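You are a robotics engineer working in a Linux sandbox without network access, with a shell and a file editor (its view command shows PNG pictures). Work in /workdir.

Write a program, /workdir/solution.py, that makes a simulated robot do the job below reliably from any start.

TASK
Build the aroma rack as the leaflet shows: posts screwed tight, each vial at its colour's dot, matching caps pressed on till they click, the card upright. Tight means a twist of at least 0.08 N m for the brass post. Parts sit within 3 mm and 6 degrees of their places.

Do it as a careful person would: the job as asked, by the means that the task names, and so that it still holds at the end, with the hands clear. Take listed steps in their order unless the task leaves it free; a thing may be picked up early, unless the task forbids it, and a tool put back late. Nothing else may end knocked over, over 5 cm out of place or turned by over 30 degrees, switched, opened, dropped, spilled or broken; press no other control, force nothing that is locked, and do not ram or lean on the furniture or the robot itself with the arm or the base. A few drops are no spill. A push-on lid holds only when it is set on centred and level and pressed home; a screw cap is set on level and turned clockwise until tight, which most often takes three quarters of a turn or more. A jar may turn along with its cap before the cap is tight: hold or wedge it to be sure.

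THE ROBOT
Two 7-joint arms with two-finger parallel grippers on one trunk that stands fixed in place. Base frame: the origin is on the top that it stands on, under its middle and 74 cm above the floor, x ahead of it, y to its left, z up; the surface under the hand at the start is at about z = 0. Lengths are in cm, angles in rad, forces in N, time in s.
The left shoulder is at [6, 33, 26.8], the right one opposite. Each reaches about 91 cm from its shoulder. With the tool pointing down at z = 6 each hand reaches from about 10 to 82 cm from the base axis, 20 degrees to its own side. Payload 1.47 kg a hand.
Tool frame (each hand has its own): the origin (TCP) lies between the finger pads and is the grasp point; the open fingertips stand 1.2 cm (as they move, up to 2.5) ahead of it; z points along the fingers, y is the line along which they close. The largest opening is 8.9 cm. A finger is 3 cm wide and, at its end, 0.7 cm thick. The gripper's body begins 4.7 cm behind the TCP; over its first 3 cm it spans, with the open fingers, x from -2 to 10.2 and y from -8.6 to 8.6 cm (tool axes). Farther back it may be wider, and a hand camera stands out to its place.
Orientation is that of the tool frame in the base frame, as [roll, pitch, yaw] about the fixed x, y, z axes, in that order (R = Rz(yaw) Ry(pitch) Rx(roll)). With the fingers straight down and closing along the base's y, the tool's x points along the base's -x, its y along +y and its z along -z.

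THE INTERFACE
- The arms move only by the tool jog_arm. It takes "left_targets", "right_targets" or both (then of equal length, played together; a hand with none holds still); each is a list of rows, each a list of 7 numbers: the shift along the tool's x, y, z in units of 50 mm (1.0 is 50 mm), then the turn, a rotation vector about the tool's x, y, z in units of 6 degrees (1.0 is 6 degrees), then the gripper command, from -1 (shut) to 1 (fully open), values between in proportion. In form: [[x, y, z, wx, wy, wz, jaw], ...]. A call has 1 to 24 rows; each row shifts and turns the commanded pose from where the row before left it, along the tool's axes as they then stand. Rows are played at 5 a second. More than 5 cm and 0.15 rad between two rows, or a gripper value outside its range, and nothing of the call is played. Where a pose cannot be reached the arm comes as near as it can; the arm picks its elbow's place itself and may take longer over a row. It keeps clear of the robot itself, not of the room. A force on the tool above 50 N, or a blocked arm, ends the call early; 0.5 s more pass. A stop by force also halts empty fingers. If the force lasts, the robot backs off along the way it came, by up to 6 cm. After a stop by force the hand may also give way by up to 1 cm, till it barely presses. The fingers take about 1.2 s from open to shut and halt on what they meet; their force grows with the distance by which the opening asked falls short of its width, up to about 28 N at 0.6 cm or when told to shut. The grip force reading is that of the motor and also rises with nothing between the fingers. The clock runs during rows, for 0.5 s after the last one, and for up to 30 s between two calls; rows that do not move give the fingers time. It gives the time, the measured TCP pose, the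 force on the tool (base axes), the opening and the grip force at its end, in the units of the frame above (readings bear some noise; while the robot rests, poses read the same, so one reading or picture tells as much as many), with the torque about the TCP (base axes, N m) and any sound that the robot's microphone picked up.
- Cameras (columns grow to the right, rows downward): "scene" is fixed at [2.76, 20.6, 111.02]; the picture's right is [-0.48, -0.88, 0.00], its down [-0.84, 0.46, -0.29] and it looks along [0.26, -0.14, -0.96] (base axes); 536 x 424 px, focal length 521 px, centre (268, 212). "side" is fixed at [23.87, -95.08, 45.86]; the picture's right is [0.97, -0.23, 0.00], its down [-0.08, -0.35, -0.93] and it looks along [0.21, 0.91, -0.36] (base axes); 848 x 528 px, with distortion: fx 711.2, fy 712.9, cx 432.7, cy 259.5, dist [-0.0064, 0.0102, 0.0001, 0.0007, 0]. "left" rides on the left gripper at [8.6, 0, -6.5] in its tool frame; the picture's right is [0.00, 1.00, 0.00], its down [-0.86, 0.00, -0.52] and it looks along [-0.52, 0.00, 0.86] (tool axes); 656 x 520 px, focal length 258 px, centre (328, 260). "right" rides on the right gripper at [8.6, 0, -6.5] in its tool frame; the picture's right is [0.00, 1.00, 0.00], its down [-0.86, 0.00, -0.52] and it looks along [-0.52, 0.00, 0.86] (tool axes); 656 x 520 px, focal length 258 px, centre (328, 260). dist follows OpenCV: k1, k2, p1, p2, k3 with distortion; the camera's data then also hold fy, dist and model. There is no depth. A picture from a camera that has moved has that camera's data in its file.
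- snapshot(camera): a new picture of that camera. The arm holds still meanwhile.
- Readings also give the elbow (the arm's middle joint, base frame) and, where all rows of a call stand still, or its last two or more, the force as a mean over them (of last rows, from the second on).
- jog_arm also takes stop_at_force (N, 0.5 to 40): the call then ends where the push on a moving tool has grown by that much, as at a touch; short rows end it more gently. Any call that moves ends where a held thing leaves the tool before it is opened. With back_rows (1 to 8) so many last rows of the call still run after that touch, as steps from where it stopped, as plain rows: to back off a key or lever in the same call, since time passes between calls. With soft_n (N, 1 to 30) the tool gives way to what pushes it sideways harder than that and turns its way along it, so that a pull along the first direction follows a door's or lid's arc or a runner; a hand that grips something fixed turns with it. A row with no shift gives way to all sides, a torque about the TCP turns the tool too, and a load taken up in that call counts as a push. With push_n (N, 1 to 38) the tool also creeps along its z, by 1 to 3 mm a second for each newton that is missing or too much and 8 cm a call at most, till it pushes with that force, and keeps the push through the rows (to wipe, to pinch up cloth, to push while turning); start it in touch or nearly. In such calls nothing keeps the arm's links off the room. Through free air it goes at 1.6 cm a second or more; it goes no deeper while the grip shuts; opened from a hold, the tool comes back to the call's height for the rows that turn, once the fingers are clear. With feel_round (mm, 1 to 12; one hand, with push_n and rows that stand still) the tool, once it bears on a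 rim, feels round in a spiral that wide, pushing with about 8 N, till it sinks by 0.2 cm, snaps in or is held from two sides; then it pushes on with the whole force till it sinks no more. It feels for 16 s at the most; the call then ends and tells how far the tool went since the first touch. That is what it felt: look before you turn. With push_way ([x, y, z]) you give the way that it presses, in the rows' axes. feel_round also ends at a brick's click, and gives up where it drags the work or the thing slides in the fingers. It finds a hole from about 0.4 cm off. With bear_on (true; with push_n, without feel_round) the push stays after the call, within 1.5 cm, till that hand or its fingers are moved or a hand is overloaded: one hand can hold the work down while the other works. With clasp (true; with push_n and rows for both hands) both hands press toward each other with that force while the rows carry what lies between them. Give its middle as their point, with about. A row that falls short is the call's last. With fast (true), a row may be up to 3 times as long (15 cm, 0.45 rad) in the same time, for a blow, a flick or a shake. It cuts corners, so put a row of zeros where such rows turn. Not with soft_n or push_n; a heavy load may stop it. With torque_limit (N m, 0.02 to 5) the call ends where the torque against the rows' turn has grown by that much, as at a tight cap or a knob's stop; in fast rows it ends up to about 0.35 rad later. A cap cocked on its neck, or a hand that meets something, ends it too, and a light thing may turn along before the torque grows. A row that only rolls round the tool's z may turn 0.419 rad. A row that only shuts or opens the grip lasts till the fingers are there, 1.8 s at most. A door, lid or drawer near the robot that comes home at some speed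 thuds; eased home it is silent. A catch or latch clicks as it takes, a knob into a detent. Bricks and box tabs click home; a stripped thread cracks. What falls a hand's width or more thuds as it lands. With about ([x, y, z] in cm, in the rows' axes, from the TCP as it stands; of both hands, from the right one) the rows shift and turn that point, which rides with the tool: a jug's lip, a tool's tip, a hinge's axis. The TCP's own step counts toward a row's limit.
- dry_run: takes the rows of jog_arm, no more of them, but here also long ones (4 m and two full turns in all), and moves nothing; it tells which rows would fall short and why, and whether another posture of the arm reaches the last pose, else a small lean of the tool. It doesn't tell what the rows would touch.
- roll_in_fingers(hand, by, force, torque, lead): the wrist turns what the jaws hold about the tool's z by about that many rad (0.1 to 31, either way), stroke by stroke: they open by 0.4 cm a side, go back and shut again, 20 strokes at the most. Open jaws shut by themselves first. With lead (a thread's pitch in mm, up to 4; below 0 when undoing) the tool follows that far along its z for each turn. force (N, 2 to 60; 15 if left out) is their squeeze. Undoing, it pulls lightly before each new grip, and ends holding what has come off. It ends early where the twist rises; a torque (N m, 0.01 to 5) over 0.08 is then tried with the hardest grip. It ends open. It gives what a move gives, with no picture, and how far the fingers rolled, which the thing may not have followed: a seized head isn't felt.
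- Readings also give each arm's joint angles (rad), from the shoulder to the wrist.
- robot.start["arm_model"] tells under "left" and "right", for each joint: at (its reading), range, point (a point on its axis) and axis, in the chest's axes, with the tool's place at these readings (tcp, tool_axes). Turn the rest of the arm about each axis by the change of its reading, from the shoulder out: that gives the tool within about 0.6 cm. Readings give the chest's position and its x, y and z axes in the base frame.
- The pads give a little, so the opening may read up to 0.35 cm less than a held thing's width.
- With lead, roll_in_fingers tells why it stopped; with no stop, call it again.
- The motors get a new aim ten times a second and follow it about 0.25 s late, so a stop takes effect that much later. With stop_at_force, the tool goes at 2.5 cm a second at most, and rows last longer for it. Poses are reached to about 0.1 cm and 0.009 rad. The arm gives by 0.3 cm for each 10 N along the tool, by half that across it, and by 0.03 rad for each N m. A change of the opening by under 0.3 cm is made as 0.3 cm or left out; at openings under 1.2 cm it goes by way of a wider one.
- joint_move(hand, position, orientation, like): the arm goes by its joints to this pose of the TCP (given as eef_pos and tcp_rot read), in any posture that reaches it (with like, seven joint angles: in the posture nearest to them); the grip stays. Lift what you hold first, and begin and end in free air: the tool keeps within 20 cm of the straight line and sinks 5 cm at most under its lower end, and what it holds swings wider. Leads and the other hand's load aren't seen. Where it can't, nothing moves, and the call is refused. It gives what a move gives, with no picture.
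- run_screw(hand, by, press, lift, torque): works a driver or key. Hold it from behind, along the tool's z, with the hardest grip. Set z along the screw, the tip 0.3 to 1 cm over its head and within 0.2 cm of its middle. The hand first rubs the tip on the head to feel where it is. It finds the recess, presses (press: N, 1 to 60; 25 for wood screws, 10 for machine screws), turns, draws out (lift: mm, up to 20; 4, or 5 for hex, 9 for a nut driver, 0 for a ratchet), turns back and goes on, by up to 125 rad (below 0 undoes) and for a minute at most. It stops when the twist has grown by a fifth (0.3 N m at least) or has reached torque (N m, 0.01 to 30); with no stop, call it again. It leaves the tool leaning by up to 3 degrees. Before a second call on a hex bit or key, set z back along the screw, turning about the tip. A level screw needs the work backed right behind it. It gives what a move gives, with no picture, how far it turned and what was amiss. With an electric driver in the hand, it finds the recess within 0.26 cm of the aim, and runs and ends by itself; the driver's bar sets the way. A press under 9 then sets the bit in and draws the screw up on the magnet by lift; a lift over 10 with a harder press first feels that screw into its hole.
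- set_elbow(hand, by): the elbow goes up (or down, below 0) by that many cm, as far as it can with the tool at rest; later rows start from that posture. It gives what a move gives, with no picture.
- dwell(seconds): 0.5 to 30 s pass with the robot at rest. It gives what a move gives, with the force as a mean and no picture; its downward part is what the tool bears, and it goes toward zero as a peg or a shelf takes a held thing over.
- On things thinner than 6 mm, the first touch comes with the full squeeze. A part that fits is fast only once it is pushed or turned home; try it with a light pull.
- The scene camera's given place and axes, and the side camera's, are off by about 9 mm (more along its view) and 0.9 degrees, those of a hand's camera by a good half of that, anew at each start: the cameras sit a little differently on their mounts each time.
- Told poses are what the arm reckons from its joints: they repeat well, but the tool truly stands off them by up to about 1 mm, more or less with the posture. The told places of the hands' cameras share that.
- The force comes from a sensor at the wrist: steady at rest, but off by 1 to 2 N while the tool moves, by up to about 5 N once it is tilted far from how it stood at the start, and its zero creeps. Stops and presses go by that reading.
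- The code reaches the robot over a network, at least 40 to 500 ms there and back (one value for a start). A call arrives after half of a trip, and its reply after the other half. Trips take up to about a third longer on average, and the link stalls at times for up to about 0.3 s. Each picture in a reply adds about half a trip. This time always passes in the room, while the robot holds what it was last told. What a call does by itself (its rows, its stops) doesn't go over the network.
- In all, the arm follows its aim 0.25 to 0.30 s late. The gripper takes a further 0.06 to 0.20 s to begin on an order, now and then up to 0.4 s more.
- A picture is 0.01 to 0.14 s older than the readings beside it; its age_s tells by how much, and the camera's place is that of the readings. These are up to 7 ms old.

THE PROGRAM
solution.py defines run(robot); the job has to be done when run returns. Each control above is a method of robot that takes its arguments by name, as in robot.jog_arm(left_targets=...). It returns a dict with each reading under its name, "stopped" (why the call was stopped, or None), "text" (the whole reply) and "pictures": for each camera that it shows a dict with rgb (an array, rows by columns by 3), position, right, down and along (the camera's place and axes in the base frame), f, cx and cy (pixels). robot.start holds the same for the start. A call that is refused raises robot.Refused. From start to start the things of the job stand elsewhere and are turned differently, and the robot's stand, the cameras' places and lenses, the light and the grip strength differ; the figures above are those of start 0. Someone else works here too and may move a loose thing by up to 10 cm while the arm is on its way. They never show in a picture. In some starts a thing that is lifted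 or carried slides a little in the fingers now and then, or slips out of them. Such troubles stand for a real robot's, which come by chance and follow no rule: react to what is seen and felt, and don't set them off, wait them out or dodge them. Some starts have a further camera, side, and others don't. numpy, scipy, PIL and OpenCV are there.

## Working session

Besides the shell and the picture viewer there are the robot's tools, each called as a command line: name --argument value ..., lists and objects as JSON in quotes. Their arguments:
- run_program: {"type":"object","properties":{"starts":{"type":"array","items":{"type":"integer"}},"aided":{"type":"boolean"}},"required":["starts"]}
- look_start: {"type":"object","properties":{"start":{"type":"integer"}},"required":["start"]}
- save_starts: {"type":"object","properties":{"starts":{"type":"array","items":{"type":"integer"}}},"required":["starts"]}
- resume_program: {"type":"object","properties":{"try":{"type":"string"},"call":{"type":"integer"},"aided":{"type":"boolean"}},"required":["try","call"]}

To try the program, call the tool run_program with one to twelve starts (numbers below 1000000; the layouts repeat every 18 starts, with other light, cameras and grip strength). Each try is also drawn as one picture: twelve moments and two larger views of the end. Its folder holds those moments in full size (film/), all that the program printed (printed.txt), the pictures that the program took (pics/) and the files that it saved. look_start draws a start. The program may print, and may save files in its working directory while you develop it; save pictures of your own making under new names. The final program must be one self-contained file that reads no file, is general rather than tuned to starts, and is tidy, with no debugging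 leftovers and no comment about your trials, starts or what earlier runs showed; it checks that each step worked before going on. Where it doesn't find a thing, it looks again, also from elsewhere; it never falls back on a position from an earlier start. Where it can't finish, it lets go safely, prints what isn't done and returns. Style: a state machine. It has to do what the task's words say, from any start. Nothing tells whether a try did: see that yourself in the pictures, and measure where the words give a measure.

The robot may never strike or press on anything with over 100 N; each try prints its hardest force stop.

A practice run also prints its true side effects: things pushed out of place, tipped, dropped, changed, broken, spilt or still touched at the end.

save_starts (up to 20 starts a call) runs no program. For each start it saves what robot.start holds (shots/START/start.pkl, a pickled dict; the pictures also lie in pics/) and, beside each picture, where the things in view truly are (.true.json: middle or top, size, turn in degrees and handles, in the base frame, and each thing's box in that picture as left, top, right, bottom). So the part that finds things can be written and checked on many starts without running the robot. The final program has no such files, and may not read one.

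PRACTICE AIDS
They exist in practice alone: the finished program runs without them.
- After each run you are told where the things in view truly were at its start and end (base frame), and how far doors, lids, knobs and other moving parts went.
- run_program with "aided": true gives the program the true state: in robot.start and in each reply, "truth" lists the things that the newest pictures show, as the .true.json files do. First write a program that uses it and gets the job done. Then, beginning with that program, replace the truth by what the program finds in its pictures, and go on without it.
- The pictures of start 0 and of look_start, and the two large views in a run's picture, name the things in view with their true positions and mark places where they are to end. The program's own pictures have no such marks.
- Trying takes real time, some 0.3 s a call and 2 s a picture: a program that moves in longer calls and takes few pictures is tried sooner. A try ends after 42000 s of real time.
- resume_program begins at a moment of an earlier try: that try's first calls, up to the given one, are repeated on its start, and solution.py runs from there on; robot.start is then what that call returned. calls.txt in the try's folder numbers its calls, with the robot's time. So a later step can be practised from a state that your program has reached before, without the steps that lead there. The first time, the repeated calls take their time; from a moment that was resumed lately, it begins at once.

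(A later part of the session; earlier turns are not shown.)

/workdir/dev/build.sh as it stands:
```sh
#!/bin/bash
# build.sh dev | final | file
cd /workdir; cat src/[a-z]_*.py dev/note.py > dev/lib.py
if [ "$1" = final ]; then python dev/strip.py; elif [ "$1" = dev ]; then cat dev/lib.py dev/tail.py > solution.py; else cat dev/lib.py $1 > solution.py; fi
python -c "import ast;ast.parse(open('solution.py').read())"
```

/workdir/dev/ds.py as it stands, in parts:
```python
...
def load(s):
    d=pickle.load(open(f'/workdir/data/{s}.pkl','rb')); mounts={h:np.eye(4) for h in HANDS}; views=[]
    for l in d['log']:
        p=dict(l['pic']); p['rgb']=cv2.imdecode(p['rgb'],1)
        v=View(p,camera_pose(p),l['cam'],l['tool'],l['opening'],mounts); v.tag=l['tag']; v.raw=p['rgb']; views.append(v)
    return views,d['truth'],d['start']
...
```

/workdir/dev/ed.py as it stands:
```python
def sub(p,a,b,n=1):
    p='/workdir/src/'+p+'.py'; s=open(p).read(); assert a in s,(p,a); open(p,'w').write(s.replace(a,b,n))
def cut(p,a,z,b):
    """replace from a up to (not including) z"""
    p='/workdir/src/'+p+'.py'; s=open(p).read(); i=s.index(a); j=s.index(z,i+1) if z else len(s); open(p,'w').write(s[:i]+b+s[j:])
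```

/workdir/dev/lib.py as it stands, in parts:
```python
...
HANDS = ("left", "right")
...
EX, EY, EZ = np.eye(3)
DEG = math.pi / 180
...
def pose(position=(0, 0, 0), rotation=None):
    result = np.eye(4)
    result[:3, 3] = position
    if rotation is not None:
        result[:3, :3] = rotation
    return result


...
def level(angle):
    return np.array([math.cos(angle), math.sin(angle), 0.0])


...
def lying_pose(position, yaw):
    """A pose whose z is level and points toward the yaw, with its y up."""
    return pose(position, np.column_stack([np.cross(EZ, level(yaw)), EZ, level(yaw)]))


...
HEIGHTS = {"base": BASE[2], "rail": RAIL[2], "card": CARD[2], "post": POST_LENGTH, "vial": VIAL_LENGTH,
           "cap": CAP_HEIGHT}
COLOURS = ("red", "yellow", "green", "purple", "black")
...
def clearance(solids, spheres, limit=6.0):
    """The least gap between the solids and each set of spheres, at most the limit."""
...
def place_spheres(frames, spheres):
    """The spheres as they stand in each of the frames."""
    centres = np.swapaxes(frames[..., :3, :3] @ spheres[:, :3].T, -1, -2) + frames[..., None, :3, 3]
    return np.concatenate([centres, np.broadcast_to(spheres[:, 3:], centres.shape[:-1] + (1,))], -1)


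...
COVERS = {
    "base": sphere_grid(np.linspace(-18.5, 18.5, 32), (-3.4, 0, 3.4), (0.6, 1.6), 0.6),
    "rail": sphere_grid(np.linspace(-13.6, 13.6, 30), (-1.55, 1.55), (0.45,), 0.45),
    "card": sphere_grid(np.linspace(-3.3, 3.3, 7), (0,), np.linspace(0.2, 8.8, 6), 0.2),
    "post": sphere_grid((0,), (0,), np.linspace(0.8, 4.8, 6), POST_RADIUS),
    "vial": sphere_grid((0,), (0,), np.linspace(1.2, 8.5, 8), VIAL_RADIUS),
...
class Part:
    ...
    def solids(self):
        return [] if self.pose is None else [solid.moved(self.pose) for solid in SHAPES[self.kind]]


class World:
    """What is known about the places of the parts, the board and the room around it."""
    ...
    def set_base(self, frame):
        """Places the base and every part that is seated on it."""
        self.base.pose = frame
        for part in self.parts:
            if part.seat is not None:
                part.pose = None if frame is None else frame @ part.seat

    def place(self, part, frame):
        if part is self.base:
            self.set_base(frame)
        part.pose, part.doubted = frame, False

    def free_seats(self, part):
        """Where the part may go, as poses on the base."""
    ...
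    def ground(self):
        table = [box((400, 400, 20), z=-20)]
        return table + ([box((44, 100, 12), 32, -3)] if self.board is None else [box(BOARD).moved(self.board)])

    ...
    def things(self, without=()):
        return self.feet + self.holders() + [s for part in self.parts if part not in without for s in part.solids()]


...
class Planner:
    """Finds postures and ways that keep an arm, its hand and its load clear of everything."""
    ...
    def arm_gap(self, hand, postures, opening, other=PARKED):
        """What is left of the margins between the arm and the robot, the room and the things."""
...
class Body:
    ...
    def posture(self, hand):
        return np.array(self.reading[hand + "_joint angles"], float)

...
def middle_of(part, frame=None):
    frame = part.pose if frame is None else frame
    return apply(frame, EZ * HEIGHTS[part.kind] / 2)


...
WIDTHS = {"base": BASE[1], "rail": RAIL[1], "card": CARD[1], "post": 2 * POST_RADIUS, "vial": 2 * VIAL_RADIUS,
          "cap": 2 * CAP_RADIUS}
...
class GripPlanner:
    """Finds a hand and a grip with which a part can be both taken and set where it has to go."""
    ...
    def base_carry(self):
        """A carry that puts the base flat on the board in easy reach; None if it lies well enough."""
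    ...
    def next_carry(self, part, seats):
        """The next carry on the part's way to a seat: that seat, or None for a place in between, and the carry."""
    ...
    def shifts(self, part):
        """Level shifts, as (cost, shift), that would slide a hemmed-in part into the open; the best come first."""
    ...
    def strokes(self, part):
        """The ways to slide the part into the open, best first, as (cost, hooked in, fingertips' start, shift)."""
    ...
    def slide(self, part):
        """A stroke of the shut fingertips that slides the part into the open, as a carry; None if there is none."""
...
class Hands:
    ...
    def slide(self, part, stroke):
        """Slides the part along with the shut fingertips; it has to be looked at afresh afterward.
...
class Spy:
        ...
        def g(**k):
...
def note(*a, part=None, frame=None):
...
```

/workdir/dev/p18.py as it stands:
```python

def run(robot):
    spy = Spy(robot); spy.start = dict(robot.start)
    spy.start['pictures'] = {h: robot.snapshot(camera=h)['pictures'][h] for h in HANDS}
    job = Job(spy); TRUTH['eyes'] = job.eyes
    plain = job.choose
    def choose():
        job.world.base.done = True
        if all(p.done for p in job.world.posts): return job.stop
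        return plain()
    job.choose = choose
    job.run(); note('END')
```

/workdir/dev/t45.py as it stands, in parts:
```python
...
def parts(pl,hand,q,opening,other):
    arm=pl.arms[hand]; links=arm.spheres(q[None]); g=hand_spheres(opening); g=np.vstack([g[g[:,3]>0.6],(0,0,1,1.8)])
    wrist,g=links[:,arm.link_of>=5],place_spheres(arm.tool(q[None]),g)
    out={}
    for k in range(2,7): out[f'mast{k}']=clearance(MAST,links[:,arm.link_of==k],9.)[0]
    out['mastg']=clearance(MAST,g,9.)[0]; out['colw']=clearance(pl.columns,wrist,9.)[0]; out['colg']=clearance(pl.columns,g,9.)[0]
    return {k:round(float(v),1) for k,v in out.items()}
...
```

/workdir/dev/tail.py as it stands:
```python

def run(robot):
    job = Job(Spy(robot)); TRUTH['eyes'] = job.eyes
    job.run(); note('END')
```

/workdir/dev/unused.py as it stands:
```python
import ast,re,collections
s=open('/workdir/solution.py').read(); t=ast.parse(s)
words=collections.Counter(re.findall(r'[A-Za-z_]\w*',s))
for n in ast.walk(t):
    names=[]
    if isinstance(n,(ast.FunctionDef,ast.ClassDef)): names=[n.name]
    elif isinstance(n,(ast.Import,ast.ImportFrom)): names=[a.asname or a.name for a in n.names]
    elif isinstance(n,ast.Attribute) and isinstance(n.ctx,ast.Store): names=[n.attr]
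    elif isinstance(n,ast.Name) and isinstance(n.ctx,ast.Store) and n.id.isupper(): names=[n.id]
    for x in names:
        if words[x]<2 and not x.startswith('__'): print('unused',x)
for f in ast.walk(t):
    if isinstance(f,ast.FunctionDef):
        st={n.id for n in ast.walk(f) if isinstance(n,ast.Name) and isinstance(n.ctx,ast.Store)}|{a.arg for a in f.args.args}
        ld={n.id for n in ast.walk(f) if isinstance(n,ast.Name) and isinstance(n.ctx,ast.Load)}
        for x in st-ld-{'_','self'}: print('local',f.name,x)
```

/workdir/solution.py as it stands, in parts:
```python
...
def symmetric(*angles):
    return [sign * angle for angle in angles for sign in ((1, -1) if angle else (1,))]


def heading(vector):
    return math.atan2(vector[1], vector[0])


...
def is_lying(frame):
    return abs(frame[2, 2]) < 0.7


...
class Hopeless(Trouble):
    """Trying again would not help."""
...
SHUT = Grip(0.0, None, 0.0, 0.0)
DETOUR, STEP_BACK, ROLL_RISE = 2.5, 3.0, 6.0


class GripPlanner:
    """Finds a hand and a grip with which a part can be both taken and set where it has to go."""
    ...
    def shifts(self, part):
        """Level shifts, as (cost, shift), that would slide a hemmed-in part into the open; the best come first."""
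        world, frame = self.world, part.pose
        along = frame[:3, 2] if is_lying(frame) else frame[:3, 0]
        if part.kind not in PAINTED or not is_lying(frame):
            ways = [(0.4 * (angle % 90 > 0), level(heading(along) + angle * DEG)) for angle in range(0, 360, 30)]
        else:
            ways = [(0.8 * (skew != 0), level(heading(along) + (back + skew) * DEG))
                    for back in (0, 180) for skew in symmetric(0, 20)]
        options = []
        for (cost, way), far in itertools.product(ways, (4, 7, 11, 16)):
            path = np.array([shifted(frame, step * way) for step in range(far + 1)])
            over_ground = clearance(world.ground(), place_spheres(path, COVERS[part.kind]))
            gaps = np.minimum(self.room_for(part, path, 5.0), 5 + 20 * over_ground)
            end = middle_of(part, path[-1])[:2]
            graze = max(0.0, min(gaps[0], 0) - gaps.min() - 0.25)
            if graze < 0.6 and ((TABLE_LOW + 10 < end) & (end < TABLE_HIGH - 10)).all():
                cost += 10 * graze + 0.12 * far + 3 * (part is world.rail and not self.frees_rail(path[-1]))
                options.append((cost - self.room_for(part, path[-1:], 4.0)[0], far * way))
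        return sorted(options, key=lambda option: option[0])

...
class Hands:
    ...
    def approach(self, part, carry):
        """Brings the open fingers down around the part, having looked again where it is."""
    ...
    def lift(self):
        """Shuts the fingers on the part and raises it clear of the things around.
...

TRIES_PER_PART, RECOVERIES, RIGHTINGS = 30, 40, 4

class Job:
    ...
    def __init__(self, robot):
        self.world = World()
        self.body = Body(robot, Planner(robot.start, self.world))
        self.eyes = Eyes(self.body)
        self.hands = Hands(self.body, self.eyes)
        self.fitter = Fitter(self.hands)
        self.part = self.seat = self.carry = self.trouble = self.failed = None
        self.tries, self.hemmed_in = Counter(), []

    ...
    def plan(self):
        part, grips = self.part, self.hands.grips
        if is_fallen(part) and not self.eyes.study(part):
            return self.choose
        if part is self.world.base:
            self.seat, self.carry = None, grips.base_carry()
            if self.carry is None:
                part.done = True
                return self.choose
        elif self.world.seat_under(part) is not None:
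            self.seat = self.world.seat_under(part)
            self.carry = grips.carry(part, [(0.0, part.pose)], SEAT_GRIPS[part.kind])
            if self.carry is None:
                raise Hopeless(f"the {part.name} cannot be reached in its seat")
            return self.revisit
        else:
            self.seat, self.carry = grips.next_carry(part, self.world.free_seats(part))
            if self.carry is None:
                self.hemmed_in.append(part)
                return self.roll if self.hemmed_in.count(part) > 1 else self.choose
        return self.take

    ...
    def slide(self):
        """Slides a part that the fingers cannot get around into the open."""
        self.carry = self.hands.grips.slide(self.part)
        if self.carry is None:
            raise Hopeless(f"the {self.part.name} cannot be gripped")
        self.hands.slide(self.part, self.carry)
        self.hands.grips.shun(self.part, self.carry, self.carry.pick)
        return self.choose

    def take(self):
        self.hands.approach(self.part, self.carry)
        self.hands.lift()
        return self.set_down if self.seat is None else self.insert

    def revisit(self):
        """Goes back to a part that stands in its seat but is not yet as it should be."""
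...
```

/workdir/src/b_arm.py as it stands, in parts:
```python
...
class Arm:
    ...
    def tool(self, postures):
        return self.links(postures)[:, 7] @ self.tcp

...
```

```bash
cd /workdir/dev && cat > t561.py <<'E'
# first carry of each part in each layout: module given by argv[1]
import sys,pickle,importlib.util,time,numpy as np
spec=importlib.util.spec_from_file_location('m',sys.argv[1]); m=importlib.util.module_from_spec(spec); spec.loader.exec_module(m)
out={}
for s in range(18):
    d,start=pickle.load(open(f'/workdir/data/{s}.world','rb')); w=m.World(); w.board=d['board']
    for p in w.parts: p.pose=d[p.name]
    pl=m.Planner(start,w); g=m.GripPlanner(pl); w.dots=list(m.COLOURS)
    t=time.time()
    c=g.base_carry(); out[s,'base']=c and round(c.cost,2)
    if c: w.set_base(c.place.frame)
    for p in w.parts[1:]:
        if p.pose is None: continue
        for k in range(4):
            seat,c=g.next_carry(p,w.free_seats(p))
            out[s,p.name,k]=c and (round(c.cost,2),c.hand,seat is not None)
            if c is None: break
            if seat is not None: p.seat=seat; w.set_base(w.base.pose); break
            g.moved_from[p].append(c.pick.frame); p.pose=c.place.frame
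    print(s,round(time.time()-t),flush=True)
pickle.dump(out,open(sys.argv[2],'wb'))
E
export OMP_NUM_THREADS=1 OPENBLAS_NUM_THREADS=1
(python t561.py /workdir/data/final_072.py /tmp/old.pkl > /tmp/o.txt 2>&1 &) ; python t561.py lib.py /tmp/new.pkl | tr '\n' ';'; sleep 15; cat /tmp/o.txt | tr '\n' ';'; python - <<'E'
import pickle
a=pickle.load(open('/tmp/old.pkl','rb')); b=pickle.load(open('/tmp/new.pkl','rb'))
print(len(a),len(b))
for k in sorted(set(a)|set(b),key=str):
    x,y=a.get(k,'-'),b.get(k,'-')
    if x!=y and not (isinstance(x,tuple) and isinstance(y,tuple) and abs(x[0]-y[0])<0.15 and x[2]==y[2]): print(k,x,y)
E
```

```text
0 8;1 12;2 5;3 29;4 12;5 13;6 8;7 32;8 16;9 9;10 10;11 8;12 9;13 8;14 44;15 3;16 8;17 10;0 6;1 11;2 5;3 26;4 12;5 11;6 7;7 30;8 14;9 9;10 10;11 8;12 9;13 8;14 39;15 3;16 7;17 10;338 338
(0, 'post 1', 0) (np.float64(2.31), 'right', False) (np.float64(2.84), 'right', False)
(1, 'base') 3.45 3.52
(1, 'purple vial', 0) (np.float64(2.28), 'left', True) (np.float64(2.57), 'left', True)
(12, 'black cap', 0) (np.float64(1.63), 'left', False) (np.float64(1.81), 'left', False)
(14, 'post 2', 0) (np.float64(3.96), 'right', False) (np.float64(4.83), 'right', False)
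(14, 'purple vial', 0) (np.float64(2.29), 'right', True) (np.float64(2.57), 'right', True)
(16, 'post 1', 0) (np.float64(1.66), 'right', False) (np.float64(1.93), 'right', False)
(5, 'black cap', 0) (np.float64(1.38), 'left', False) (np.float64(1.65), 'left', False)
(5, 'post 1', 0) (np.float64(1.68), 'left', False) (np.float64(1.95), 'left', False)
(7, 'post 2', 0) (np.float64(4.52), 'left', False) (np.float64(5.45), 'left', False)
(8, 'post 1', 0) (np.float64(3.26), 'right', False) (np.float64(3.77), 'right', False)
```

```bash
cd /workdir/dev && cat > t562.py <<'E'
from ds import *
seed=int(sys.argv[1]); rng=np.random.default_rng(seed)
for trial in range(int(sys.argv[2])):
    s=int(rng.choice([15,3,0,7,9,12]))
    d,start=pickle.load(open(f'/workdir/data/{s}.world','rb')); w=World(); w.board=d['board']
    for p in w.parts: p.pose=d[p.name]
    pl=Planner(start,w); g=GripPlanner(pl); w.dots=list(COLOURS)
    p=[w.posts[0],w.posts[0],w.vials[0],w.caps[0]][trial%4]; side=rng.choice(HANDS); sg=-1 if side=='left' else 1
    want=rng.uniform(0.05,2.5)
    for _ in range(3000):
        b=sg*rng.uniform(-20,110)*DEG; r=rng.uniform(7,14); yaw=rng.uniform(0,2*math.pi)
        if rng.random()<0.6: yaw=b+rng.choice([-1,1])*math.pi/2+rng.normal(0,0.2)
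        f=lying_pose(pl.arms[side].foot+r*level(b)+WIDTHS[p.kind]/2*EZ,yaw)@pose(-HEIGHTS[p.kind]/2*EZ)
        S=place_spheres(f,COVERS[p.kind])
        if abs(clearance(w.feet,S[None])[0]-want)<0.1 and clearance(w.ground()[1:]+w.things([p])+w.frame,S[None])[0]>0: break
    else: continue
    p.pose=f; t=time.time(); log=[]
    for k in range(4):
        seat,c=g.next_carry(p,w.free_seats(p))
        if c: log.append('carry %.1f %s gap %.2f'%(c.cost,c.hand,pl.arm_gap(c.hand,c.pick.posture[None],c.grip.opening)[0])); break
        c=g.slide(p)
        if c is None: log.append('HOPELESS'); break
        log.append('slide %.1f %s'%(c.cost,(c.place.frame-p.pose)[:2,3])); p.pose=c.place.frame
    print(s,p.kind,side,'gap %.1f bearing %d r %.1f rel yaw %d'%(want,sg*b/DEG,r,((yaw-b)/DEG)%180),'board x %.0f'%w.board[0,3],log,'%.0fs'%(time.time()-t),flush=True)
E
export OMP_NUM_THREADS=1 OPENBLAS_NUM_THREADS=1
(timeout 500 python t562.py 1 32 > /tmp/o1.txt 2>&1 &) ; timeout 500 python t562.py 2 32 > /tmp/o2.txt 2>&1; sleep 20; cat /tmp/o1.txt /tmp/o2.txt
```

```text
0 post right gap 2.4 bearing 103 r 11.7 rel yaw 5 board x 34 ['carry 1.3 right gap 2.10'] 1s
12 post right gap 2.0 bearing 77 r 10.2 rel yaw 118 board x 30 ['carry 2.9 left gap 0.71'] 5s
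7 vial left gap 2.2 bearing 5 r 10.9 rel yaw 115 board x 36 ['carry 4.6 right gap 0.09'] 18s
12 cap right gap 0.7 bearing 104 r 8.6 rel yaw 90 board x 30 ['slide 1.8 [6.77 1.78]', 'carry 2.0 left gap 0.98'] 7s
0 post right gap 1.0 bearing 60 r 8.4 rel yaw 93 board x 34 ['slide 2.1 [-7.61  7.94]', 'carry 3.0 left gap 1.11'] 8s
7 post right gap 1.4 bearing 28 r 8.8 rel yaw 87 board x 36 ['HOPELESS'] 1s
3 vial left gap 1.5 bearing 72 r 12.4 rel yaw 22 board x 31 ['carry 1.7 right gap 2.10'] 2s
9 cap right gap 1.4 bearing 66 r 9.4 rel yaw 101 board x 31 ['slide 0.5 [-10.76   2.3 ]', 'carry 1.5 right gap 2.10'] 5s
12 post right gap 2.1 bearing 53 r 10.9 rel yaw 40 board x 30 ['slide 3.6 [ 0.24 -3.99]', 'HOPELESS'] 6s
15 post right gap 0.2 bearing -16 r 8.9 rel yaw 138 board x 36 ['slide 8.5 [-0.87  3.91]', 'slide 6.8 [-3.46 15.62]', 'carry 0.5 left gap 2.10'] 15s
15 vial right gap 2.0 bearing 32 r 10.8 rel yaw 116 board x 36 ['carry 3.6 right gap 1.13'] 27s
3 cap right gap 1.3 bearing 104 r 9.1 rel yaw 94 board x 31 ['slide -0.0 [6.64 2.22]', 'carry 1.7 left gap 0.92'] 4s
9 post left gap 0.7 bearing 107 r 8.0 rel yaw 86 board x 31 ['slide 4.9 [-7.    0.18]', 'carry 5.5 left gap 2.10'] 16s
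15 post left gap 1.6 bearing 17 r 9.2 rel yaw 105 board x 36 ['slide 1.4 [2.6 6.5]', 'carry 6.1 left gap 2.00'] 17s
15 vial right gap 0.3 bearing 79 r 11.5 rel yaw 12 board x 36 ['carry 1.2 right gap 2.10'] 1s
12 cap left gap 0.6 bearing -14 r 8.6 rel yaw 82 board x 30 ['slide 6.9 [-3.09  6.28]', 'HOPELESS'] 7s
15 post right gap 1.1 bearing 90 r 9.3 rel yaw 126 board x 36 ['carry 3.5 left gap 0.91'] 5s
9 post left gap 1.5 bearing 96 r 9.4 rel yaw 111 board x 31 ['carry 8.3 left gap 0.11'] 8s
15 vial left gap 0.4 bearing 38 r 8.7 rel yaw 112 board x 36 ['carry 5.5 left gap 0.85'] 13s
0 cap right gap 1.1 bearing 32 r 9.0 rel yaw 83 board x 34 ['slide 1.3 [  7.04 -14.37]', 'carry 1.5 right gap 2.10'] 7s
9 post right gap 1.9 bearing 96 r 10.3 rel yaw 127 board x 31 ['carry 3.1 right gap 0.56'] 10s
12 post right gap 1.8 bearing 84 r 9.3 rel yaw 73 board x 30 ['carry 6.6 right gap 0.76'] 10s
0 vial right gap 0.7 bearing 75 r 8.6 rel yaw 102 board x 34 ['slide 1.1 [-10.2    4.11]', 'carry 3.6 left gap 0.97'] 26s
3 cap left gap 0.8 bearing 56 r 8.5 rel yaw 134 board x 31 ['HOPELESS'] 1s
3 post left gap 2.5 bearing 99 r 10.4 rel yaw 114 board x 31 ['carry 4.4 left gap 1.56'] 15s
12 post right gap 1.3 bearing 78 r 9.0 rel yaw 107 board x 30 ['slide 0.6 [-6.8   1.67]', 'carry 3.4 right gap 1.70'] 18s
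12 vial left gap 1.1 bearing 82 r 12.1 rel yaw 21 board x 30 ['carry 1.0 right gap 2.10'] 1s
12 cap right gap 1.7 bearing 60 r 9.3 rel yaw 154 board x 30 ['HOPELESS'] 2s
0 post right gap 0.4 bearing 43 r 7.9 rel yaw 80 board x 34 ['slide 6.6 [ 3.21 -2.38]', 'slide 1.4 [-1.63  6.81]', 'carry 2.1 left gap 1.30'] 18s
0 post left gap 2.3 bearing 21 r 10.0 rel yaw 74 board x 34 ['slide 1.0 [ -9.56 -12.83]', 'carry 0.8 right gap 1.30'] 7s
7 vial right gap 1.0 bearing 90 r 12.4 rel yaw 5 board x 36 ['carry 2.9 left gap 0.78'] 4s
9 cap right gap 0.5 bearing 85 r 8.1 rel yaw 159 board x 31 ['HOPELESS'] 1s
12 post left gap 0.8 bearing 74 r 9.4 rel yaw 42 board x 30 ['carry 4.6 right gap 0.70'] 5s
15 post left gap 2.5 bearing -11 r 10.1 rel yaw 76 board x 36 ['carry 8.0 left gap 1.66'] 7s
3 vial right gap 0.3 bearing 66 r 10.4 rel yaw 139 board x 31 ['carry 2.4 left gap 1.19'] 2s
7 cap right gap 1.7 bearing 97 r 9.5 rel yaw 84 board x 36 ['HOPELESS'] 1s
7 post left gap 1.0 bearing -8 r 10.3 rel yaw 177 board x 36 ['carry 2.0 right gap 1.41'] 1s
7 post right gap 0.1 bearing 19 r 7.5 rel yaw 97 board x 36 ['HOPELESS'] 1s
9 vial right gap 1.4 bearing 95 r 9.7 rel yaw 70 board x 31 ['carry 4.4 right gap 0.75'] 14s
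12 cap left gap 2.3 bearing 90 r 9.8 rel yaw 169 board x 30 ['carry 1.9 left gap 1.87'] 1s
3 post left gap 2.2 bearing 105 r 11.4 rel yaw 179 board x 31 ['carry 1.2 right gap 2.10'] 1s
15 post right gap 1.5 bearing -10 r 9.6 rel yaw 58 board x 36 ['slide 1.2 [ -4.09 -10.21]', 'carry 2.6 right gap 2.10'] 26s
0 vial right gap 1.1 bearing 51 r 9.0 rel yaw 77 board x 34 ['carry 7.3 left gap 0.66'] 18s
3 cap right gap 1.4 bearing 97 r 8.8 rel yaw 2 board x 31 ['carry 2.1 right gap 1.15'] 1s
0 post left gap 1.7 bearing 103 r 9.1 rel yaw 92 board x 34 ['slide 0.8 [-6.88  1.31]', 'carry 6.0 left gap 2.07'] 18s
0 post right gap 1.5 bearing 58 r 8.8 rel yaw 82 board x 34 ['slide 1.5 [ 3.79 -1.27]', 'carry 10.2 right gap 0.82'] 12s
12 vial right gap 0.1 bearing 101 r 9.5 rel yaw 128 board x 30 ['carry 1.7 left gap 0.69'] 2s
15 cap right gap 0.9 bearing 103 r 8.5 rel yaw 150 board x 36 ['HOPELESS'] 2s
12 post left gap 1.3 bearing 84 r 8.6 rel yaw 84 board x 30 ['slide 1.3 [-6.59 -2.37]', 'carry 4.5 left gap 1.71'] 30s
7 post left gap 2.3 bearing 48 r 10.9 rel yaw 136 board x 36 ['carry 5.2 right gap 0.28'] 11s
15 vial left gap 1.6 bearing 89 r 9.4 rel yaw 90 board x 36 ['carry 9.5 left gap 0.74'] 13s
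7 cap right gap 1.4 bearing 33 r 9.2 rel yaw 105 board x 36 ['HOPELESS'] 0s
12 post right gap 0.7 bearing 59 r 8.4 rel yaw 69 board x 30 ['slide 6.2 [-13.69   8.28]', 'carry 1.0 left gap 1.68'] 8s
0 post left gap 1.1 bearing 15 r 8.8 rel yaw 70 board x 34 ['slide 1.9 [ -2.84 -10.63]', 'carry 2.9 right gap 0.63'] 5s
15 vial left gap 0.2 bearing 44 r 7.9 rel yaw 97 board x 36 ['slide 12.1 [2.43 3.18]', 'HOPELESS'] 11s
3 cap left gap 0.5 bearing 50 r 7.9 rel yaw 177 board x 31 ['HOPELESS'] 0s
9 post left gap 1.5 bearing 94 r 8.7 rel yaw 91 board x 31 ['slide 7.8 [ 3.69 -1.55]', 'carry 7.2 right gap 1.47'] 7s
15 post left gap 0.4 bearing 78 r 8.0 rel yaw 73 board x 36 ['slide 2.4 [-10.63  -2.82]', 'carry 4.2 left gap 2.10'] 35s
12 vial left gap 2.4 bearing 72 r 10.2 rel yaw 91 board x 30 ['carry 9.1 left gap 0.25'] 14s
12 cap right gap 0.6 bearing 94 r 8.4 rel yaw 101 board x 30 ['slide 3.6 [ 6.99 -0.43]', 'HOPELESS'] 6s
9 post left gap 2.5 bearing 80 r 11.4 rel yaw 151 board x 31 ['carry 1.5 right gap 1.63'] 1s
9 post left gap 2.2 bearing 104 r 9.5 rel yaw 91 board x 31 ['slide 0.5 [-3.98 -0.44]', 'carry 6.7 left gap 2.10'] 23s
0 vial left gap 1.5 bearing 85 r 9.7 rel yaw 108 board x 34 ['carry 5.2 left gap 1.13'] 20s
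9 cap right gap 2.1 bearing 46 r 9.9 rel yaw 110 board x 31 ['slide 0.8 [-10.11   4.33]', 'carry 1.8 right gap 2.10'] 3s
```

```bash
cd /workdir/dev && grep -n "TABLE_LOW" ../src/*.py | head -3 && cat > t563.py <<'E'
from ds import *
cases=[(7,'post','right',28,8.8,87),(3,'cap','left',56,8.5,134),(12,'cap','right',60,9.3,154),(9,'cap','right',85,8.1,159),(7,'cap','right',97,9.5,84),(7,'post','right',19,7.5,97),(15,'cap','right',103,8.5,150),(7,'cap','right',33,9.2,105),(3,'cap','left',50,7.9,177),(15,'post','left',55,8.5,90),(12,'post','right',53,10.9,40)]
for s,kind,side,b,r,rel in cases:
    d,start=pickle.load(open(f'/workdir/data/{s}.world','rb')); w=World(); w.board=d['board']
    for p in w.parts: p.pose=d[p.name]
    pl=Planner(start,w); g=GripPlanner(pl); w.dots=list(COLOURS)
    p={'post':w.posts[0],'vial':w.vials[0],'cap':w.caps[0]}[kind]; sg=-1 if side=='left' else 1; b=sg*b*DEG
    p.pose=lying_pose(pl.arms[side].foot+r*level(b)+WIDTHS[p.kind]/2*EZ,b+rel*DEG)@pose(-HEIGHTS[p.kind]/2*EZ)
    t=time.time(); c=g.slide(p)
    print(s,kind,middle_of(p),p.pose[:3,2],'shifts',len(g.shifts(p)),'strokes',len(g.strokes(p)),c and (round(c.cost,1),c.hand,(c.place.frame-p.pose)[:2,3],c.pick.tool[:3,2]),'%.0fs'%(time.time()-t),'near',[(q.name,round(clearance(q.solids(),place_spheres(p.pose,COVERS[kind])[None])[0],1)) for q in w.parts if q is not p and q.pose is not None and clearance(q.solids(),place_spheres(p.pose,COVERS[kind])[None])[0]<6])
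E
python t563.py
```

```text
../src/g_find.py:7:TABLE_LOW, TABLE_HIGH = np.array([-14.0, -68.0]), np.array([76.0, 70.0])
../src/g_find.py:23:    def __init__(self, low=TABLE_LOW, high=TABLE_HIGH, step=0.15):
../src/g_find.py:24:        self.low, self.step = np.maximum(low, TABLE_LOW), step
7 post [ 13.78 -28.86   0.79] [-0.42  0.91  0.  ] shifts 7 strokes 0 None 0s near [('base', np.float64(0.5)), ('post 2', np.float64(1.1))]
3 cap [10.75 25.95  1.33] [0.21 0.98 0.  ] shifts 9 strokes 9 None 1s near [('post 2', np.float64(0.2))]
12 cap [ 10.65 -24.96   1.33] [-0.83 -0.56  0.  ] shifts 2 strokes 2 None 0s near [('base', np.float64(3.8))]
9 cap [  6.72 -24.93   1.33] [-0.44 -0.9   0.  ] shifts 6 strokes 6 None 0s near [('post 1', np.float64(3.9))]
7 cap [  4.85 -23.56   1.33] [-1.   -0.02  0.  ] shifts 6 strokes 2 None 0s near [('base', np.float64(2.1))]
7 post [ 13.1  -30.55   0.79] [-0.44  0.9   0.  ] shifts 9 strokes 2 None 0s near [('base', np.float64(2.3)), ('post 2', np.float64(2.0))]
15 cap [  4.08 -24.72   1.33] [-0.29 -0.96  0.  ] shifts 12 strokes 12 None 1s near []
7 cap [ 13.73 -27.98   1.33] [-0.74  0.67  0.  ] shifts 6 strokes 4 None 0s near [('base', np.float64(0.7)), ('post 2', np.float64(1.4))]
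3 cap [11.08 26.95  1.33] [-0.6  0.8  0. ] shifts 0 strokes 0 None 0s near [('post 2', np.float64(0.9))]
15 post [10.87 26.04  0.79] [0.82 0.57 0.  ] shifts 17 strokes 17 (np.float64(2.0), 'left', array([-13.11,  -9.18]), array([-0.36,  0.41, -0.84])) 5s near []
12 post [ 12.56 -24.3    0.79] [-0.05  1.    0.  ] shifts 11 strokes 11 (np.float64(3.6), 'right', array([ 0.21, -3.99]), array([-0.03, -0.55, -0.84])) 3s near [('base', np.float64(2.3))]
```

```bash
cd /workdir/dev && python - <<'E'
from ed import *
sub('i_grip','''            ways = [(0.8 * (skew != 0), level(heading(along) + (back + skew) * DEG))
                    for back in (0, 180) for skew in symmetric(0, 20)]
''','''            ways = [(cost, level(heading(along) + (back + skew) * DEG)) for back in (0, 180) for skew, cost in SKEWS]
''')
sub('i_grip','''DETOUR, STEP_BACK, ROLL_RISE = 2.5, 3.0, 6.0
''','''DETOUR, STEP_BACK, ROLL_RISE = 2.5, 3.0, 6.0
# The angles to its axis at which a round part may be pushed as it lies, with their costs: pushed across, it rolls.
SKEWS = ((0, 0), (20, 0.8), (-20, 0.8), (55, 8), (-55, 8), (90, 10))
''')
sub('z_job','TRIES_PER_PART, RECOVERIES, RIGHTINGS = 30, 40, 4','TRIES_PER_PART, RECOVERIES, RIGHTINGS, MISSES = 30, 40, 4, 4')
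sub('z_job','self.tries, self.hemmed_in = Counter(), []','self.tries, self.misses, self.hemmed_in = Counter(), Counter(), []')
sub('z_job','''            return self.revisit
        else:
''','''            return self.revisit
        elif self.misses[part] >= MISSES and (is_lying(part.pose) or part.kind in ("rail", "cap")):
            return self.slide
        else:
''')
sub('z_job','''        """Slides a part that the fingers cannot get around into the open."""
        self.carry = self.hands.grips.slide(self.part)
        if self.carry is None:
            raise Hopeless(f"the {self.part.name} cannot be gripped")
''','''        """Slides a part that the fingers cannot get around, or keep missing, into the open."""
        self.carry, misses = self.hands.grips.slide(self.part), self.misses.pop(self.part, 0)
        if self.carry is None:
            if misses:
                return self.choose
            raise Hopeless(f"the {self.part.name} cannot be gripped")
''')
sub('z_job','''    def take(self):
        self.hands.approach(self.part, self.carry)
        self.hands.lift()
''','''    def take(self):
        self.misses[self.part] += 1
        self.hands.approach(self.part, self.carry)
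        self.hands.lift()
        del self.misses[self.part]
''')
E
cd .. && dev/build.sh dev/p18.py && cp solution.py /tmp/sol_p18.py && cp data/final_072.py solution.py && cd dev && OMP_NUM_THREADS=1 python t563.py
```

```text
7 post [ 13.78 -28.86   0.79] [-0.42  0.91  0.  ] shifts 7 strokes 0 None 0s near [('base', np.float64(0.5)), ('post 2', np.float64(1.1))]
3 cap [10.75 25.95  1.33] [0.21 0.98 0.  ] shifts 13 strokes 13 None 1s near [('post 2', np.float64(0.2))]
12 cap [ 10.65 -24.96   1.33] [-0.83 -0.56  0.  ] shifts 14 strokes 14 (np.float64(9.0), 'right', array([-10.27,   3.94]), array([-0.18, -0.52, -0.84])) 2s near [('base', np.float64(3.8))]
9 cap [  6.72 -24.93   1.33] [-0.44 -0.9   0.  ] shifts 19 strokes 19 (np.float64(13.6), 'right', array([3.95, 0.63]), array([ 0.08, -0.49, -0.87])) 4s near [('post 1', np.float64(3.9))]
7 cap [  4.85 -23.56   1.33] [-1.   -0.02  0.  ] shifts 16 strokes 12 (np.float64(22.1), 'right', array([-2.24, -3.32]), array([-0.03, -0.5 , -0.87])) 1s near [('base', np.float64(2.1))]
7 post [ 13.1  -30.55   0.79] [-0.44  0.9   0.  ] shifts 9 strokes 2 None 0s near [('base', np.float64(2.3)), ('post 2', np.float64(2.0))]
15 cap [  4.08 -24.72   1.33] [-0.29 -0.96  0.  ] shifts 25 strokes 25 (np.float64(9.0), 'right', array([10.46,  3.4 ]), array([ 0.15, -0.53, -0.84])) 3s near []
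7 cap [ 13.73 -27.98   1.33] [-0.74  0.67  0.  ] shifts 11 strokes 5 None 0s near [('base', np.float64(0.7)), ('post 2', np.float64(1.4))]
3 cap [11.08 26.95  1.33] [-0.6  0.8  0. ] shifts 8 strokes 8 (np.float64(14.4), 'right', array([-8.78, -6.62]), array([-0.3 ,  0.4 , -0.87])) 1s near [('post 2', np.float64(0.9))]
15 post [10.87 26.04  0.79] [0.82 0.57 0.  ] shifts 26 strokes 26 (np.float64(2.0), 'left', array([-13.11,  -9.18]), array([-0.36,  0.41, -0.84])) 4s near []
12 post [ 12.56 -24.3    0.79] [-0.05  1.    0.  ] shifts 16 strokes 15 (np.float64(3.6), 'right', array([ 0.21, -3.99]), array([-0.03, -0.55, -0.84])) 3s near [('base', np.float64(2.3))]
```

```bash
cd /workdir && cp /tmp/sol_p18.py solution.py
```

```text
(no output)
```

resume_program --try "074_start555" --call 185 --aided true

```text
start 555: the program ran to its end; ended at 969 s after 184 calls; force stops 0; side effects: none; picture: runs/077_start555/film.png
truly, at the start (base frame, cm): aroma rack base middle [21.1, 7.6, 2.6], turned 82.0 degrees; holed rail middle [47.9, 18.7, 1.4], turned -157.0 degrees; cherry vial middle [33.2, 32.2, 5.8], turned -90.0 degrees; lemon vial middle [30.2, 39.2, 5.8], turned -90.0 degrees; mint vial middle [40.2, 32.2, 5.8], turned -90.0 degrees; violet vial middle [23.2, 39.2, 5.8], turned -90.0 degrees; pepper vial middle [37.2, 39.2, 5.8], turned -90.0 degrees; key card middle [45.2, -20.8, 5.4], turned -90.0 degrees; brass post middle [18.2, 30.7, 1.4], turned -180.0 degrees; brass post middle [15.7, -13.5, 0.8], turned -34.0 degrees; red vial cap middle [30.2, -24.8, 1.8], turned -90.0 degrees; yellow vial cap middle [34.9, -19.6, 1.8], turned 56.0 degrees; green vial cap middle [39.6, -25.2, 1.8], turned 82.0 degrees; purple vial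 cap middle [41.5, -16.9, 1.8], turned 104.0 degrees; black vial cap middle [24.5, -30.0, 1.8], turned -152.0 degrees; beige work board middle [35.7, 7.2, 1.6], turned -90.0 degrees
truly, at the end (base frame, cm): aroma rack base middle [27.5, 7.2, 2.6], turned 100.0 degrees; holed rail middle [47.9, 18.7, 1.4], turned -157.0 degrees; cherry vial middle [33.2, 32.2, 5.8], turned -90.0 degrees; lemon vial middle [30.2, 39.2, 5.8], turned -90.0 degrees; mint vial middle [40.2, 32.2, 5.8], turned -90.0 degrees; violet vial middle [23.2, 39.2, 5.8], turned -90.0 degrees; pepper vial middle [37.2, 39.2, 5.8], turned -90.0 degrees; key card middle [45.2, -20.8, 5.4], turned -90.0 degrees; brass post middle [25.7, 15.6, 5.9], turned 117.0 degrees; brass post middle [30.1, -9.2, 5.9], turned -179.0 degrees; red vial cap middle [30.2, -24.8, 1.8], turned -90.0 degrees; yellow vial cap middle [34.9, -19.6, 1.8], turned 56.0 degrees; green vial cap middle [39.6, -25.2, 1.8], turned 82.0 degrees; purple vial cap middle [41.5, -16.9, 1.8], turned 104.0 degrees; black vial cap middle [24.5, -30.0, 1.8], turned -152.0 degrees
Not done (None): rail, red vial, yellow vial, green vial, purple vial, black vial, red cap, yellow cap, green cap, purple cap, black cap, card.
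```

```bash
cd /workdir && cp data/final_072.py solution.py && d=$(ls -d runs/077*) && echo $d && cut -c1-220 $d/log.txt | tail -70; cat $d/printed.txt
```

```text
runs/077_start555
[18 502s p6] board 0.68 0.50 
[38 538s p12] board 0.90 0.48 
[77 604s p24] calibrated 0.80 12 [ 0.   -0.36 -0.49  0.24 -0.16  0.4 ] [ 0.21  0.04  0.03 -0.13 -0.    0.38] | err [ 0.02 -0.04 -0.54] tilt 0 est 0.1
[77 604s p24] confirm base 0.80 [0. 0. 0.] | err [ 0.02 -0.04 -0.54] tilt 0 est 0.1
[77 604s p24] board 1.19 0.61 
[84 640s p26] confirm post 1 0.85 [ 0. -0.  0.] | err [-0.01 -0.05  0.04] tilt 90 est 88.7
[84 640s p26] REVISIT post 2 
[90 659s p27] confirm post 2 0.64 [-0.02  0.09 -0.  ] | err [-0.06  0.04  0.07] tilt 0 est 0.3
[93 666s p28] confirm post 2 0.64 [-0.01  0.01 -0.  ] | err [-0.07  0.04  0.07] tilt 0 est 0.2
[94 678s p28] roll fingers rolled: 0.017 | strokes: 2 | stopped: the twist at the wrist rose to the torque asked for [ 0.   -0.04 -0.01] 
[98 684s p29] confirm base 0.73 [ 0.01 -0.01  0.  ] | err [ 0.01 -0.04 -0.54] tilt 0 est 0.1
[98 684s p29] seated post 2 0.70 | err [ 0.06 -0.04  0.08] tilt 0 est 0.1
[108 707s p31] confirm post 1 0.81 [ 0.    0.   -0.01] | err [-0.05 -0.08  0.07] tilt 90 est 94.9
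[108 707s p31] PUSH post 1 right [-0.41  0.36 -0.84] 0.28 [3.74 1.41 0.  ] 
[113 730s p32] confirm post 1 0.74 [ 0.11 -0.07 -0.05] | err [ 0.   -0.01  0.06] tilt 90 est 94.2
[115 737s p32] pushed 1.01 [5.18 1.96 0.04] [-1.  -0.8 -0.8] right joints allow a turn about the tool's z of: [1.571, -2.967] 
[124 752s p34] confirm post 1 0.77 [ 0.   -0.    0.01] | err [0.01 0.02 0.02] tilt 90 est 90.1
[131 764s p36] confirm post 1 0.79 [-0. -0.  0.] | err [ 0.01 -0.01  0.1 ] tilt 90 est 89.3
[131 764s p36] PLAN post 1 [[ 0.   -0.    1.  ] [39.73  5.23  0.9 ]] left 5.79 2.60 2.32 6.00 
[138 794s p37] confirm post 1 0.80 [-0.05 -0.01  0.  ] | err [-0.02 -0.04  0.1 ] tilt 90 est 89.3
[141 800s p38] confirm post 1 0.71 [0.01 0.   0.  ] | err [-0.03 -0.01  0.1 ] tilt 90 est 89.4
[143 803s p38] grip 1.60 27.60 [-0.2  -0.31 -0.14] 
[144 803s p39] in hand 0.62 [-0.01 -0.06 -0.01] [ 0.08 -0.01 -0.03] 1.60 | err [-0.08  0.08  0.08] tilt 90 est 89.3 true in hand [-0.97 -0.03  2.56]
[147 807s p40] in hand 0.58 [-0. -0. -0.] [ 0.01 -0.04 -0.  ] 1.60 | err [-0.06  0.03  0.09] tilt 90 est 89.6 true in hand [-0.96 -0.    2.57]
[150 813s p41] in hand 0.78 [-0.03 -0.   -0.03] [ 0.01 -0.01 -0.  ] 1.60 | err [-0.05 -0.04  0.16] tilt 1 est 0.3 true in hand [-0.91 -0.01  2.58]
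[152 819s p41] lowered (0.0, 0.0) [ 0.02 -0.02  0.04] [0.  0.2 0.3] left joints allow a turn about the tool's z of: [4.189, -2.967] 
[155 823s p42] confirm post 1 0.73 [-0.38 -0.02  0.  ] | err [-0.25  0.01  0.  ] tilt 0 est 0.0
[155 823s p42] PLAN post 1 seat left 0.68 0.00 0.27 6.00 
[159 829s p43] confirm post 1 0.76 [ 0.23  0.02 -0.  ] | err [-0.02  0.03  0.  ] tilt 0 est 0.0
[162 836s p44] confirm post 1 0.75 [-0.03  0.05  0.  ] | err [-0.05  0.08  0.  ] tilt 0 est 0.1
[163 838s p44] grip 1.60 28.20 [-0.1  -0.1   0.01] 
[164 838s p45] in hand 0.58 [ 0.04 -0.03  0.  ] [ 0.08 -0.02  0.  ] 1.60 | err [-0.11  0.07 -0.  ] tilt 0 est 0.1 true in hand [0.04 0.04 1.43]
[167 842s p46] in hand 0.72 [ 0.   -0.    0.01] [0.01 0.02 0.  ] 1.60 | err [-0.16  0.07 -0.05] tilt 0 est 0.1 true in hand [ 0.06 -0.01  1.41]
[170 846s p47] in hand 0.63 [ 0.   -0.    0.01] [0.01 0.07 0.  ] 1.56 | err [-0.06  0.15 -0.01] tilt 0 est 0.1 true in hand [0.08 0.02 1.45]
[170 846s p47] confirm base 0.81 [-0.02  0.02 -0.  ] | err [-0.03 -0.04 -0.54] tilt 0 est 0.1
[172 849s p48] in hand 0.61 [ 0.   -0.   -0.01] [0.01 0.04 0.  ] 1.56 | err [-0.02  0.08  0.  ] tilt 0 est 0.2 true in hand [0.01 0.03 1.41]
[172 849s p48] confirm base 0.82 [0.03 0.01 0.  ] | err [ 0.01 -0.03 -0.54] tilt 0 est 0.1
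[174 852s p48] lowered (0.0, 0.0) [-0.01  0.04  0.32] [-0.7  0.1  0.7] left joints allow a turn about the tool's z of: [3.142, -4.363] 
[175 914s p48] roll fingers rolled: 18.5 | strokes: 7 [-0.1   0.06 -0.4 ] 
[176 958s p48] roll fingers rolled: 6.336 | strokes: 5 | stopped: the twist at the wrist rose to the torque asked for [-0.13  0.06 -0.53] 
[180 964s p49] confirm base 0.81 [-0.12  0.08  0.  ] | err [-0.01 -0.05 -0.54] tilt 0 est 0.1
[180 964s p49] seated post 1 0.67 | err [-0.01 -0.03  0.05] tilt 0 est 0.1
[182 969s p49] END 
Not done (None): rail, red vial, yellow vial, green vial, purple vial, black vial, red cap, yellow cap, green cap, purple cap, black cap, card.
```

```bash
cd /workdir && (echo; echo "FOOT_GUARD[3] = 5.8"; cat dev/p18.py) > dev/p22.py && dev/build.sh dev/p22.py
```

```text
(no output)
```

resume_program --try "074_start555" --call 185 --aided true

```text
start 555: the program ran to its end; ended at 1220 s after 296 calls; force stops 0; side effects: none; picture: runs/078_start555/film.png
truly, at the start (base frame, cm): aroma rack base middle [21.1, 7.6, 2.6], turned 82.0 degrees; holed rail middle [47.9, 18.7, 1.4], turned -157.0 degrees; cherry vial middle [33.2, 32.2, 5.8], turned -90.0 degrees; lemon vial middle [30.2, 39.2, 5.8], turned -90.0 degrees; mint vial middle [40.2, 32.2, 5.8], turned -90.0 degrees; violet vial middle [23.2, 39.2, 5.8], turned -90.0 degrees; pepper vial middle [37.2, 39.2, 5.8], turned -90.0 degrees; key card middle [45.2, -20.8, 5.4], turned -90.0 degrees; brass post middle [18.2, 30.7, 1.4], turned -180.0 degrees; brass post middle [15.7, -13.5, 0.8], turned -34.0 degrees; red vial cap middle [30.2, -24.8, 1.8], turned -90.0 degrees; yellow vial cap middle [34.9, -19.6, 1.8], turned 56.0 degrees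; green vial cap middle [39.6, -25.2, 1.8], turned 82.0 degrees; purple vial cap middle [41.5, -16.9, 1.8], turned 104.0 degrees; black vial cap middle [24.5, -30.0, 1.8], turned -152.0 degrees; beige work board middle [35.7, 7.2, 1.6], turned -90.0 degrees
truly, at the end (base frame, cm): aroma rack base middle [27.6, 7.2, 2.6], turned 100.0 degrees; holed rail middle [47.9, 18.7, 1.4], turned -157.0 degrees; cherry vial middle [33.2, 32.2, 5.8], turned -90.0 degrees; lemon vial middle [30.2, 39.2, 5.8], turned -90.0 degrees; mint vial middle [40.2, 32.2, 5.8], turned -90.0 degrees; violet vial middle [23.2, 39.2, 5.8], turned -90.0 degrees; pepper vial middle [37.2, 39.2, 5.8], turned -90.0 degrees; key card middle [45.2, -20.8, 5.4], turned -90.0 degrees; brass post middle [25.8, 15.7, 5.9], turned 122.0 degrees; brass post middle [30.2, -9.2, 5.9], turned -179.0 degrees; red vial cap middle [30.2, -24.8, 1.8], turned -90.0 degrees; yellow vial cap middle [34.9, -19.6, 1.8], turned 56.0 degrees; green vial cap middle [39.6, -25.2, 1.8], turned 82.0 degrees; purple vial cap middle [41.5, -16.9, 1.8], turned 104.0 degrees; black vial cap middle [24.5, -30.0, 1.8], turned -152.0 degrees
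Not done (joint_move was refused: it found no way there; nothing moved): rail, red vial, yellow vial, green vial, purple vial, black vial, red cap, yellow cap, green cap, purple cap, black cap, card.
```

```bash
cd /workdir && cp data/final_072.py solution.py && d=$(ls -d runs/078*) && echo $d && grep -E "PLAN|PUSH|TROUBLE|touched|pushed|seated|ROLL|END" $d/log.txt | cut -c1-220 | tail -50; cat $d/printed.txt
```

```text
runs/078_start555
[84 635s p26] PLAN post 1 [[-1.    0.    0.  ] [42.56  5.19  1.69]] right 6.80 4.70 1.59 6.00 
[90 652s p27] touched [0.02 0.02 2.31] right hand out of reach, approached as far as the arm can: row 2 (row 2: the arm would meet the robot's body; short by 0.4 cm and 0.0 rad) | right joints allow a turn about the tool
[90 652s p27] TROUBLE take the post 1 could not be reached 
[107 682s p31] PLAN post 1 [[-0.   -0.    1.  ] [39.79  5.19  0.9 ]] left 8.90 2.60 5.54 6.00 
[116 710s p32] touched [-0.02  0.01  1.96] left hand out of reach, approached as far as the arm can: row 3 (row 3: the arm would meet the robot's body; short by 2.0 cm and 0.0 rad) | left joints allow a turn about the to
[116 710s p32] TROUBLE take the post 1 could not be reached 
[136 750s p36] PLAN post 1 [[-1.    0.    0.  ] [42.59  5.22  1.69]] right 8.79 4.70 3.09 6.00 
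[142 766s p37] touched [ 0.02 -0.01  2.41] right hand out of reach, approached as far as the arm can: row 2 (row 2: the arm would meet the robot's body; short by 0.4 cm and 0.0 rad) | right joints allow a turn about the 
[142 766s p37] TROUBLE take the post 1 could not be reached 
[159 798s p41] PLAN post 1 [[ 1.    0.    0.  ] [36.98  5.23  1.69]] right 10.04 4.10 4.59 6.00 
[165 814s p41] TROUBLE take joint_move was refused: it found no way there; nothing moved 
[173 831s p43] PUSH post 1 left [-0.17  0.47 -0.87] 0.88 [-10.35  -3.72   0.  ] 
[183 861s p44] pushed 1.00 [-11.75  -4.23  -0.01] [0.4 0.2 0.1] left joints allow a turn about the tool's z of: [3.142, -2.618] 
[203 904s p48] PLAN post 1 [[-1.    0.    0.  ] [38.56 23.22  1.69]] left 3.71 1.20 1.22 8.12 
[234 988s p56] PLAN post 1 [[-0.   -0.    1.  ] [35.73 23.24  0.9 ]] right 2.90 0.00 0.92 11.58 
[256 1036s p62] PLAN post 1 seat left 1.68 0.00 0.27 12.44 
[281 1183s p69] seated post 1 0.70 | err [-0.01 -0.05  0.06] tilt 0 est 0.1
[292 1213s p72] seated post 2 0.67 | err [-0.02  0.03  0.08] tilt 0 est 0.1
[294 1220s p72] END 
Not done (joint_move was refused: it found no way there; nothing moved): rail, red vial, yellow vial, green vial, purple vial, black vial, red cap, yellow cap, green cap, purple cap, black cap, card.
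```

```bash
cd /workdir && dev/build.sh dev && dev/build.sh final && python dev/unused.py; awk 'length>120' solution.py | wc -l; grep -c "note(" solution.py; grep -nE "open\(|pickle|truth|TRUTH|import os" solution.py; cp solution.py data/final_079.py && rm -rf data/src_079 && cp -r src data/src_079; diff data/final_072.py solution.py; md5sum solution.py
```

```text
0
0
151a152,153
> # The ball (x, y, z, radius) around each arm's foot that the robot keeps its hands out of.
> FOOT_GUARD = np.array([1.8, 0, 6, 7.0])
563a566
>         self.guards = np.array([FOOT_GUARD + (*arm.foot, 0) for arm in self.arms.values()])
581c584
<         gripper = np.vstack([gripper[gripper[:, 3] > 0.6], (0, 0, 1, 1.8)])
---
>         gripper = gripper[(gripper[:, 3] > 0.6) | (gripper[:, 3] < 0.2)]
595c598,599
<             clearance(self.columns, wrist) - 3.9, clearance(self.columns, gripper) - 2.6,
---
>             clearance(self.columns, wrist) - 3.9, clearance(self.columns, gripper) - 2.3,
>             least(gripper, self.guards[None]),
1975a1980,1981
> # The angles to its axis at which a round part may be pushed as it lies, with their costs: pushed across, it rolls.
> SKEWS = ((0, 0), (20, 0.8), (-20, 0.8), (55, 8), (-55, 8), (90, 10))
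2145,2146c2151
<             ways = [(0.8 * (skew != 0), level(heading(along) + (back + skew) * DEG))
<                     for back in (0, 180) for skew in symmetric(0, 20)]
---
>             ways = [(cost, level(heading(along) + (back + skew) * DEG)) for back in (0, 180) for skew, cost in SKEWS]
2683c2688
< TRIES_PER_PART, RECOVERIES, RIGHTINGS = 30, 40, 4
---
> TRIES_PER_PART, RECOVERIES, RIGHTINGS, MISSES = 30, 40, 4, 4
2696c2701
<         self.tries, self.hemmed_in = Counter(), []
---
>         self.tries, self.misses, self.hemmed_in = Counter(), Counter(), []
2771a2777,2778
>         elif self.misses[part] >= MISSES and (is_lying(part.pose) or part.kind in ("rail", "cap")):
>             return self.slide
2788,2789c2795,2796
<         """Slides a part that the fingers cannot get around into the open."""
<         self.carry = self.hands.grips.slide(self.part)
---
>         """Slides a part that the fingers cannot get around, or keep missing, into the open."""
>         self.carry, misses = self.hands.grips.slide(self.part), self.misses.pop(self.part, 0)
2790a2798,2799
>             if misses:
>                 return self.choose
2796a2806
>         self.misses[self.part] += 1
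2798a2809
>         del self.misses[self.part]
6f1730f99c6ded9291b9443655cb8e2b  solution.py
```

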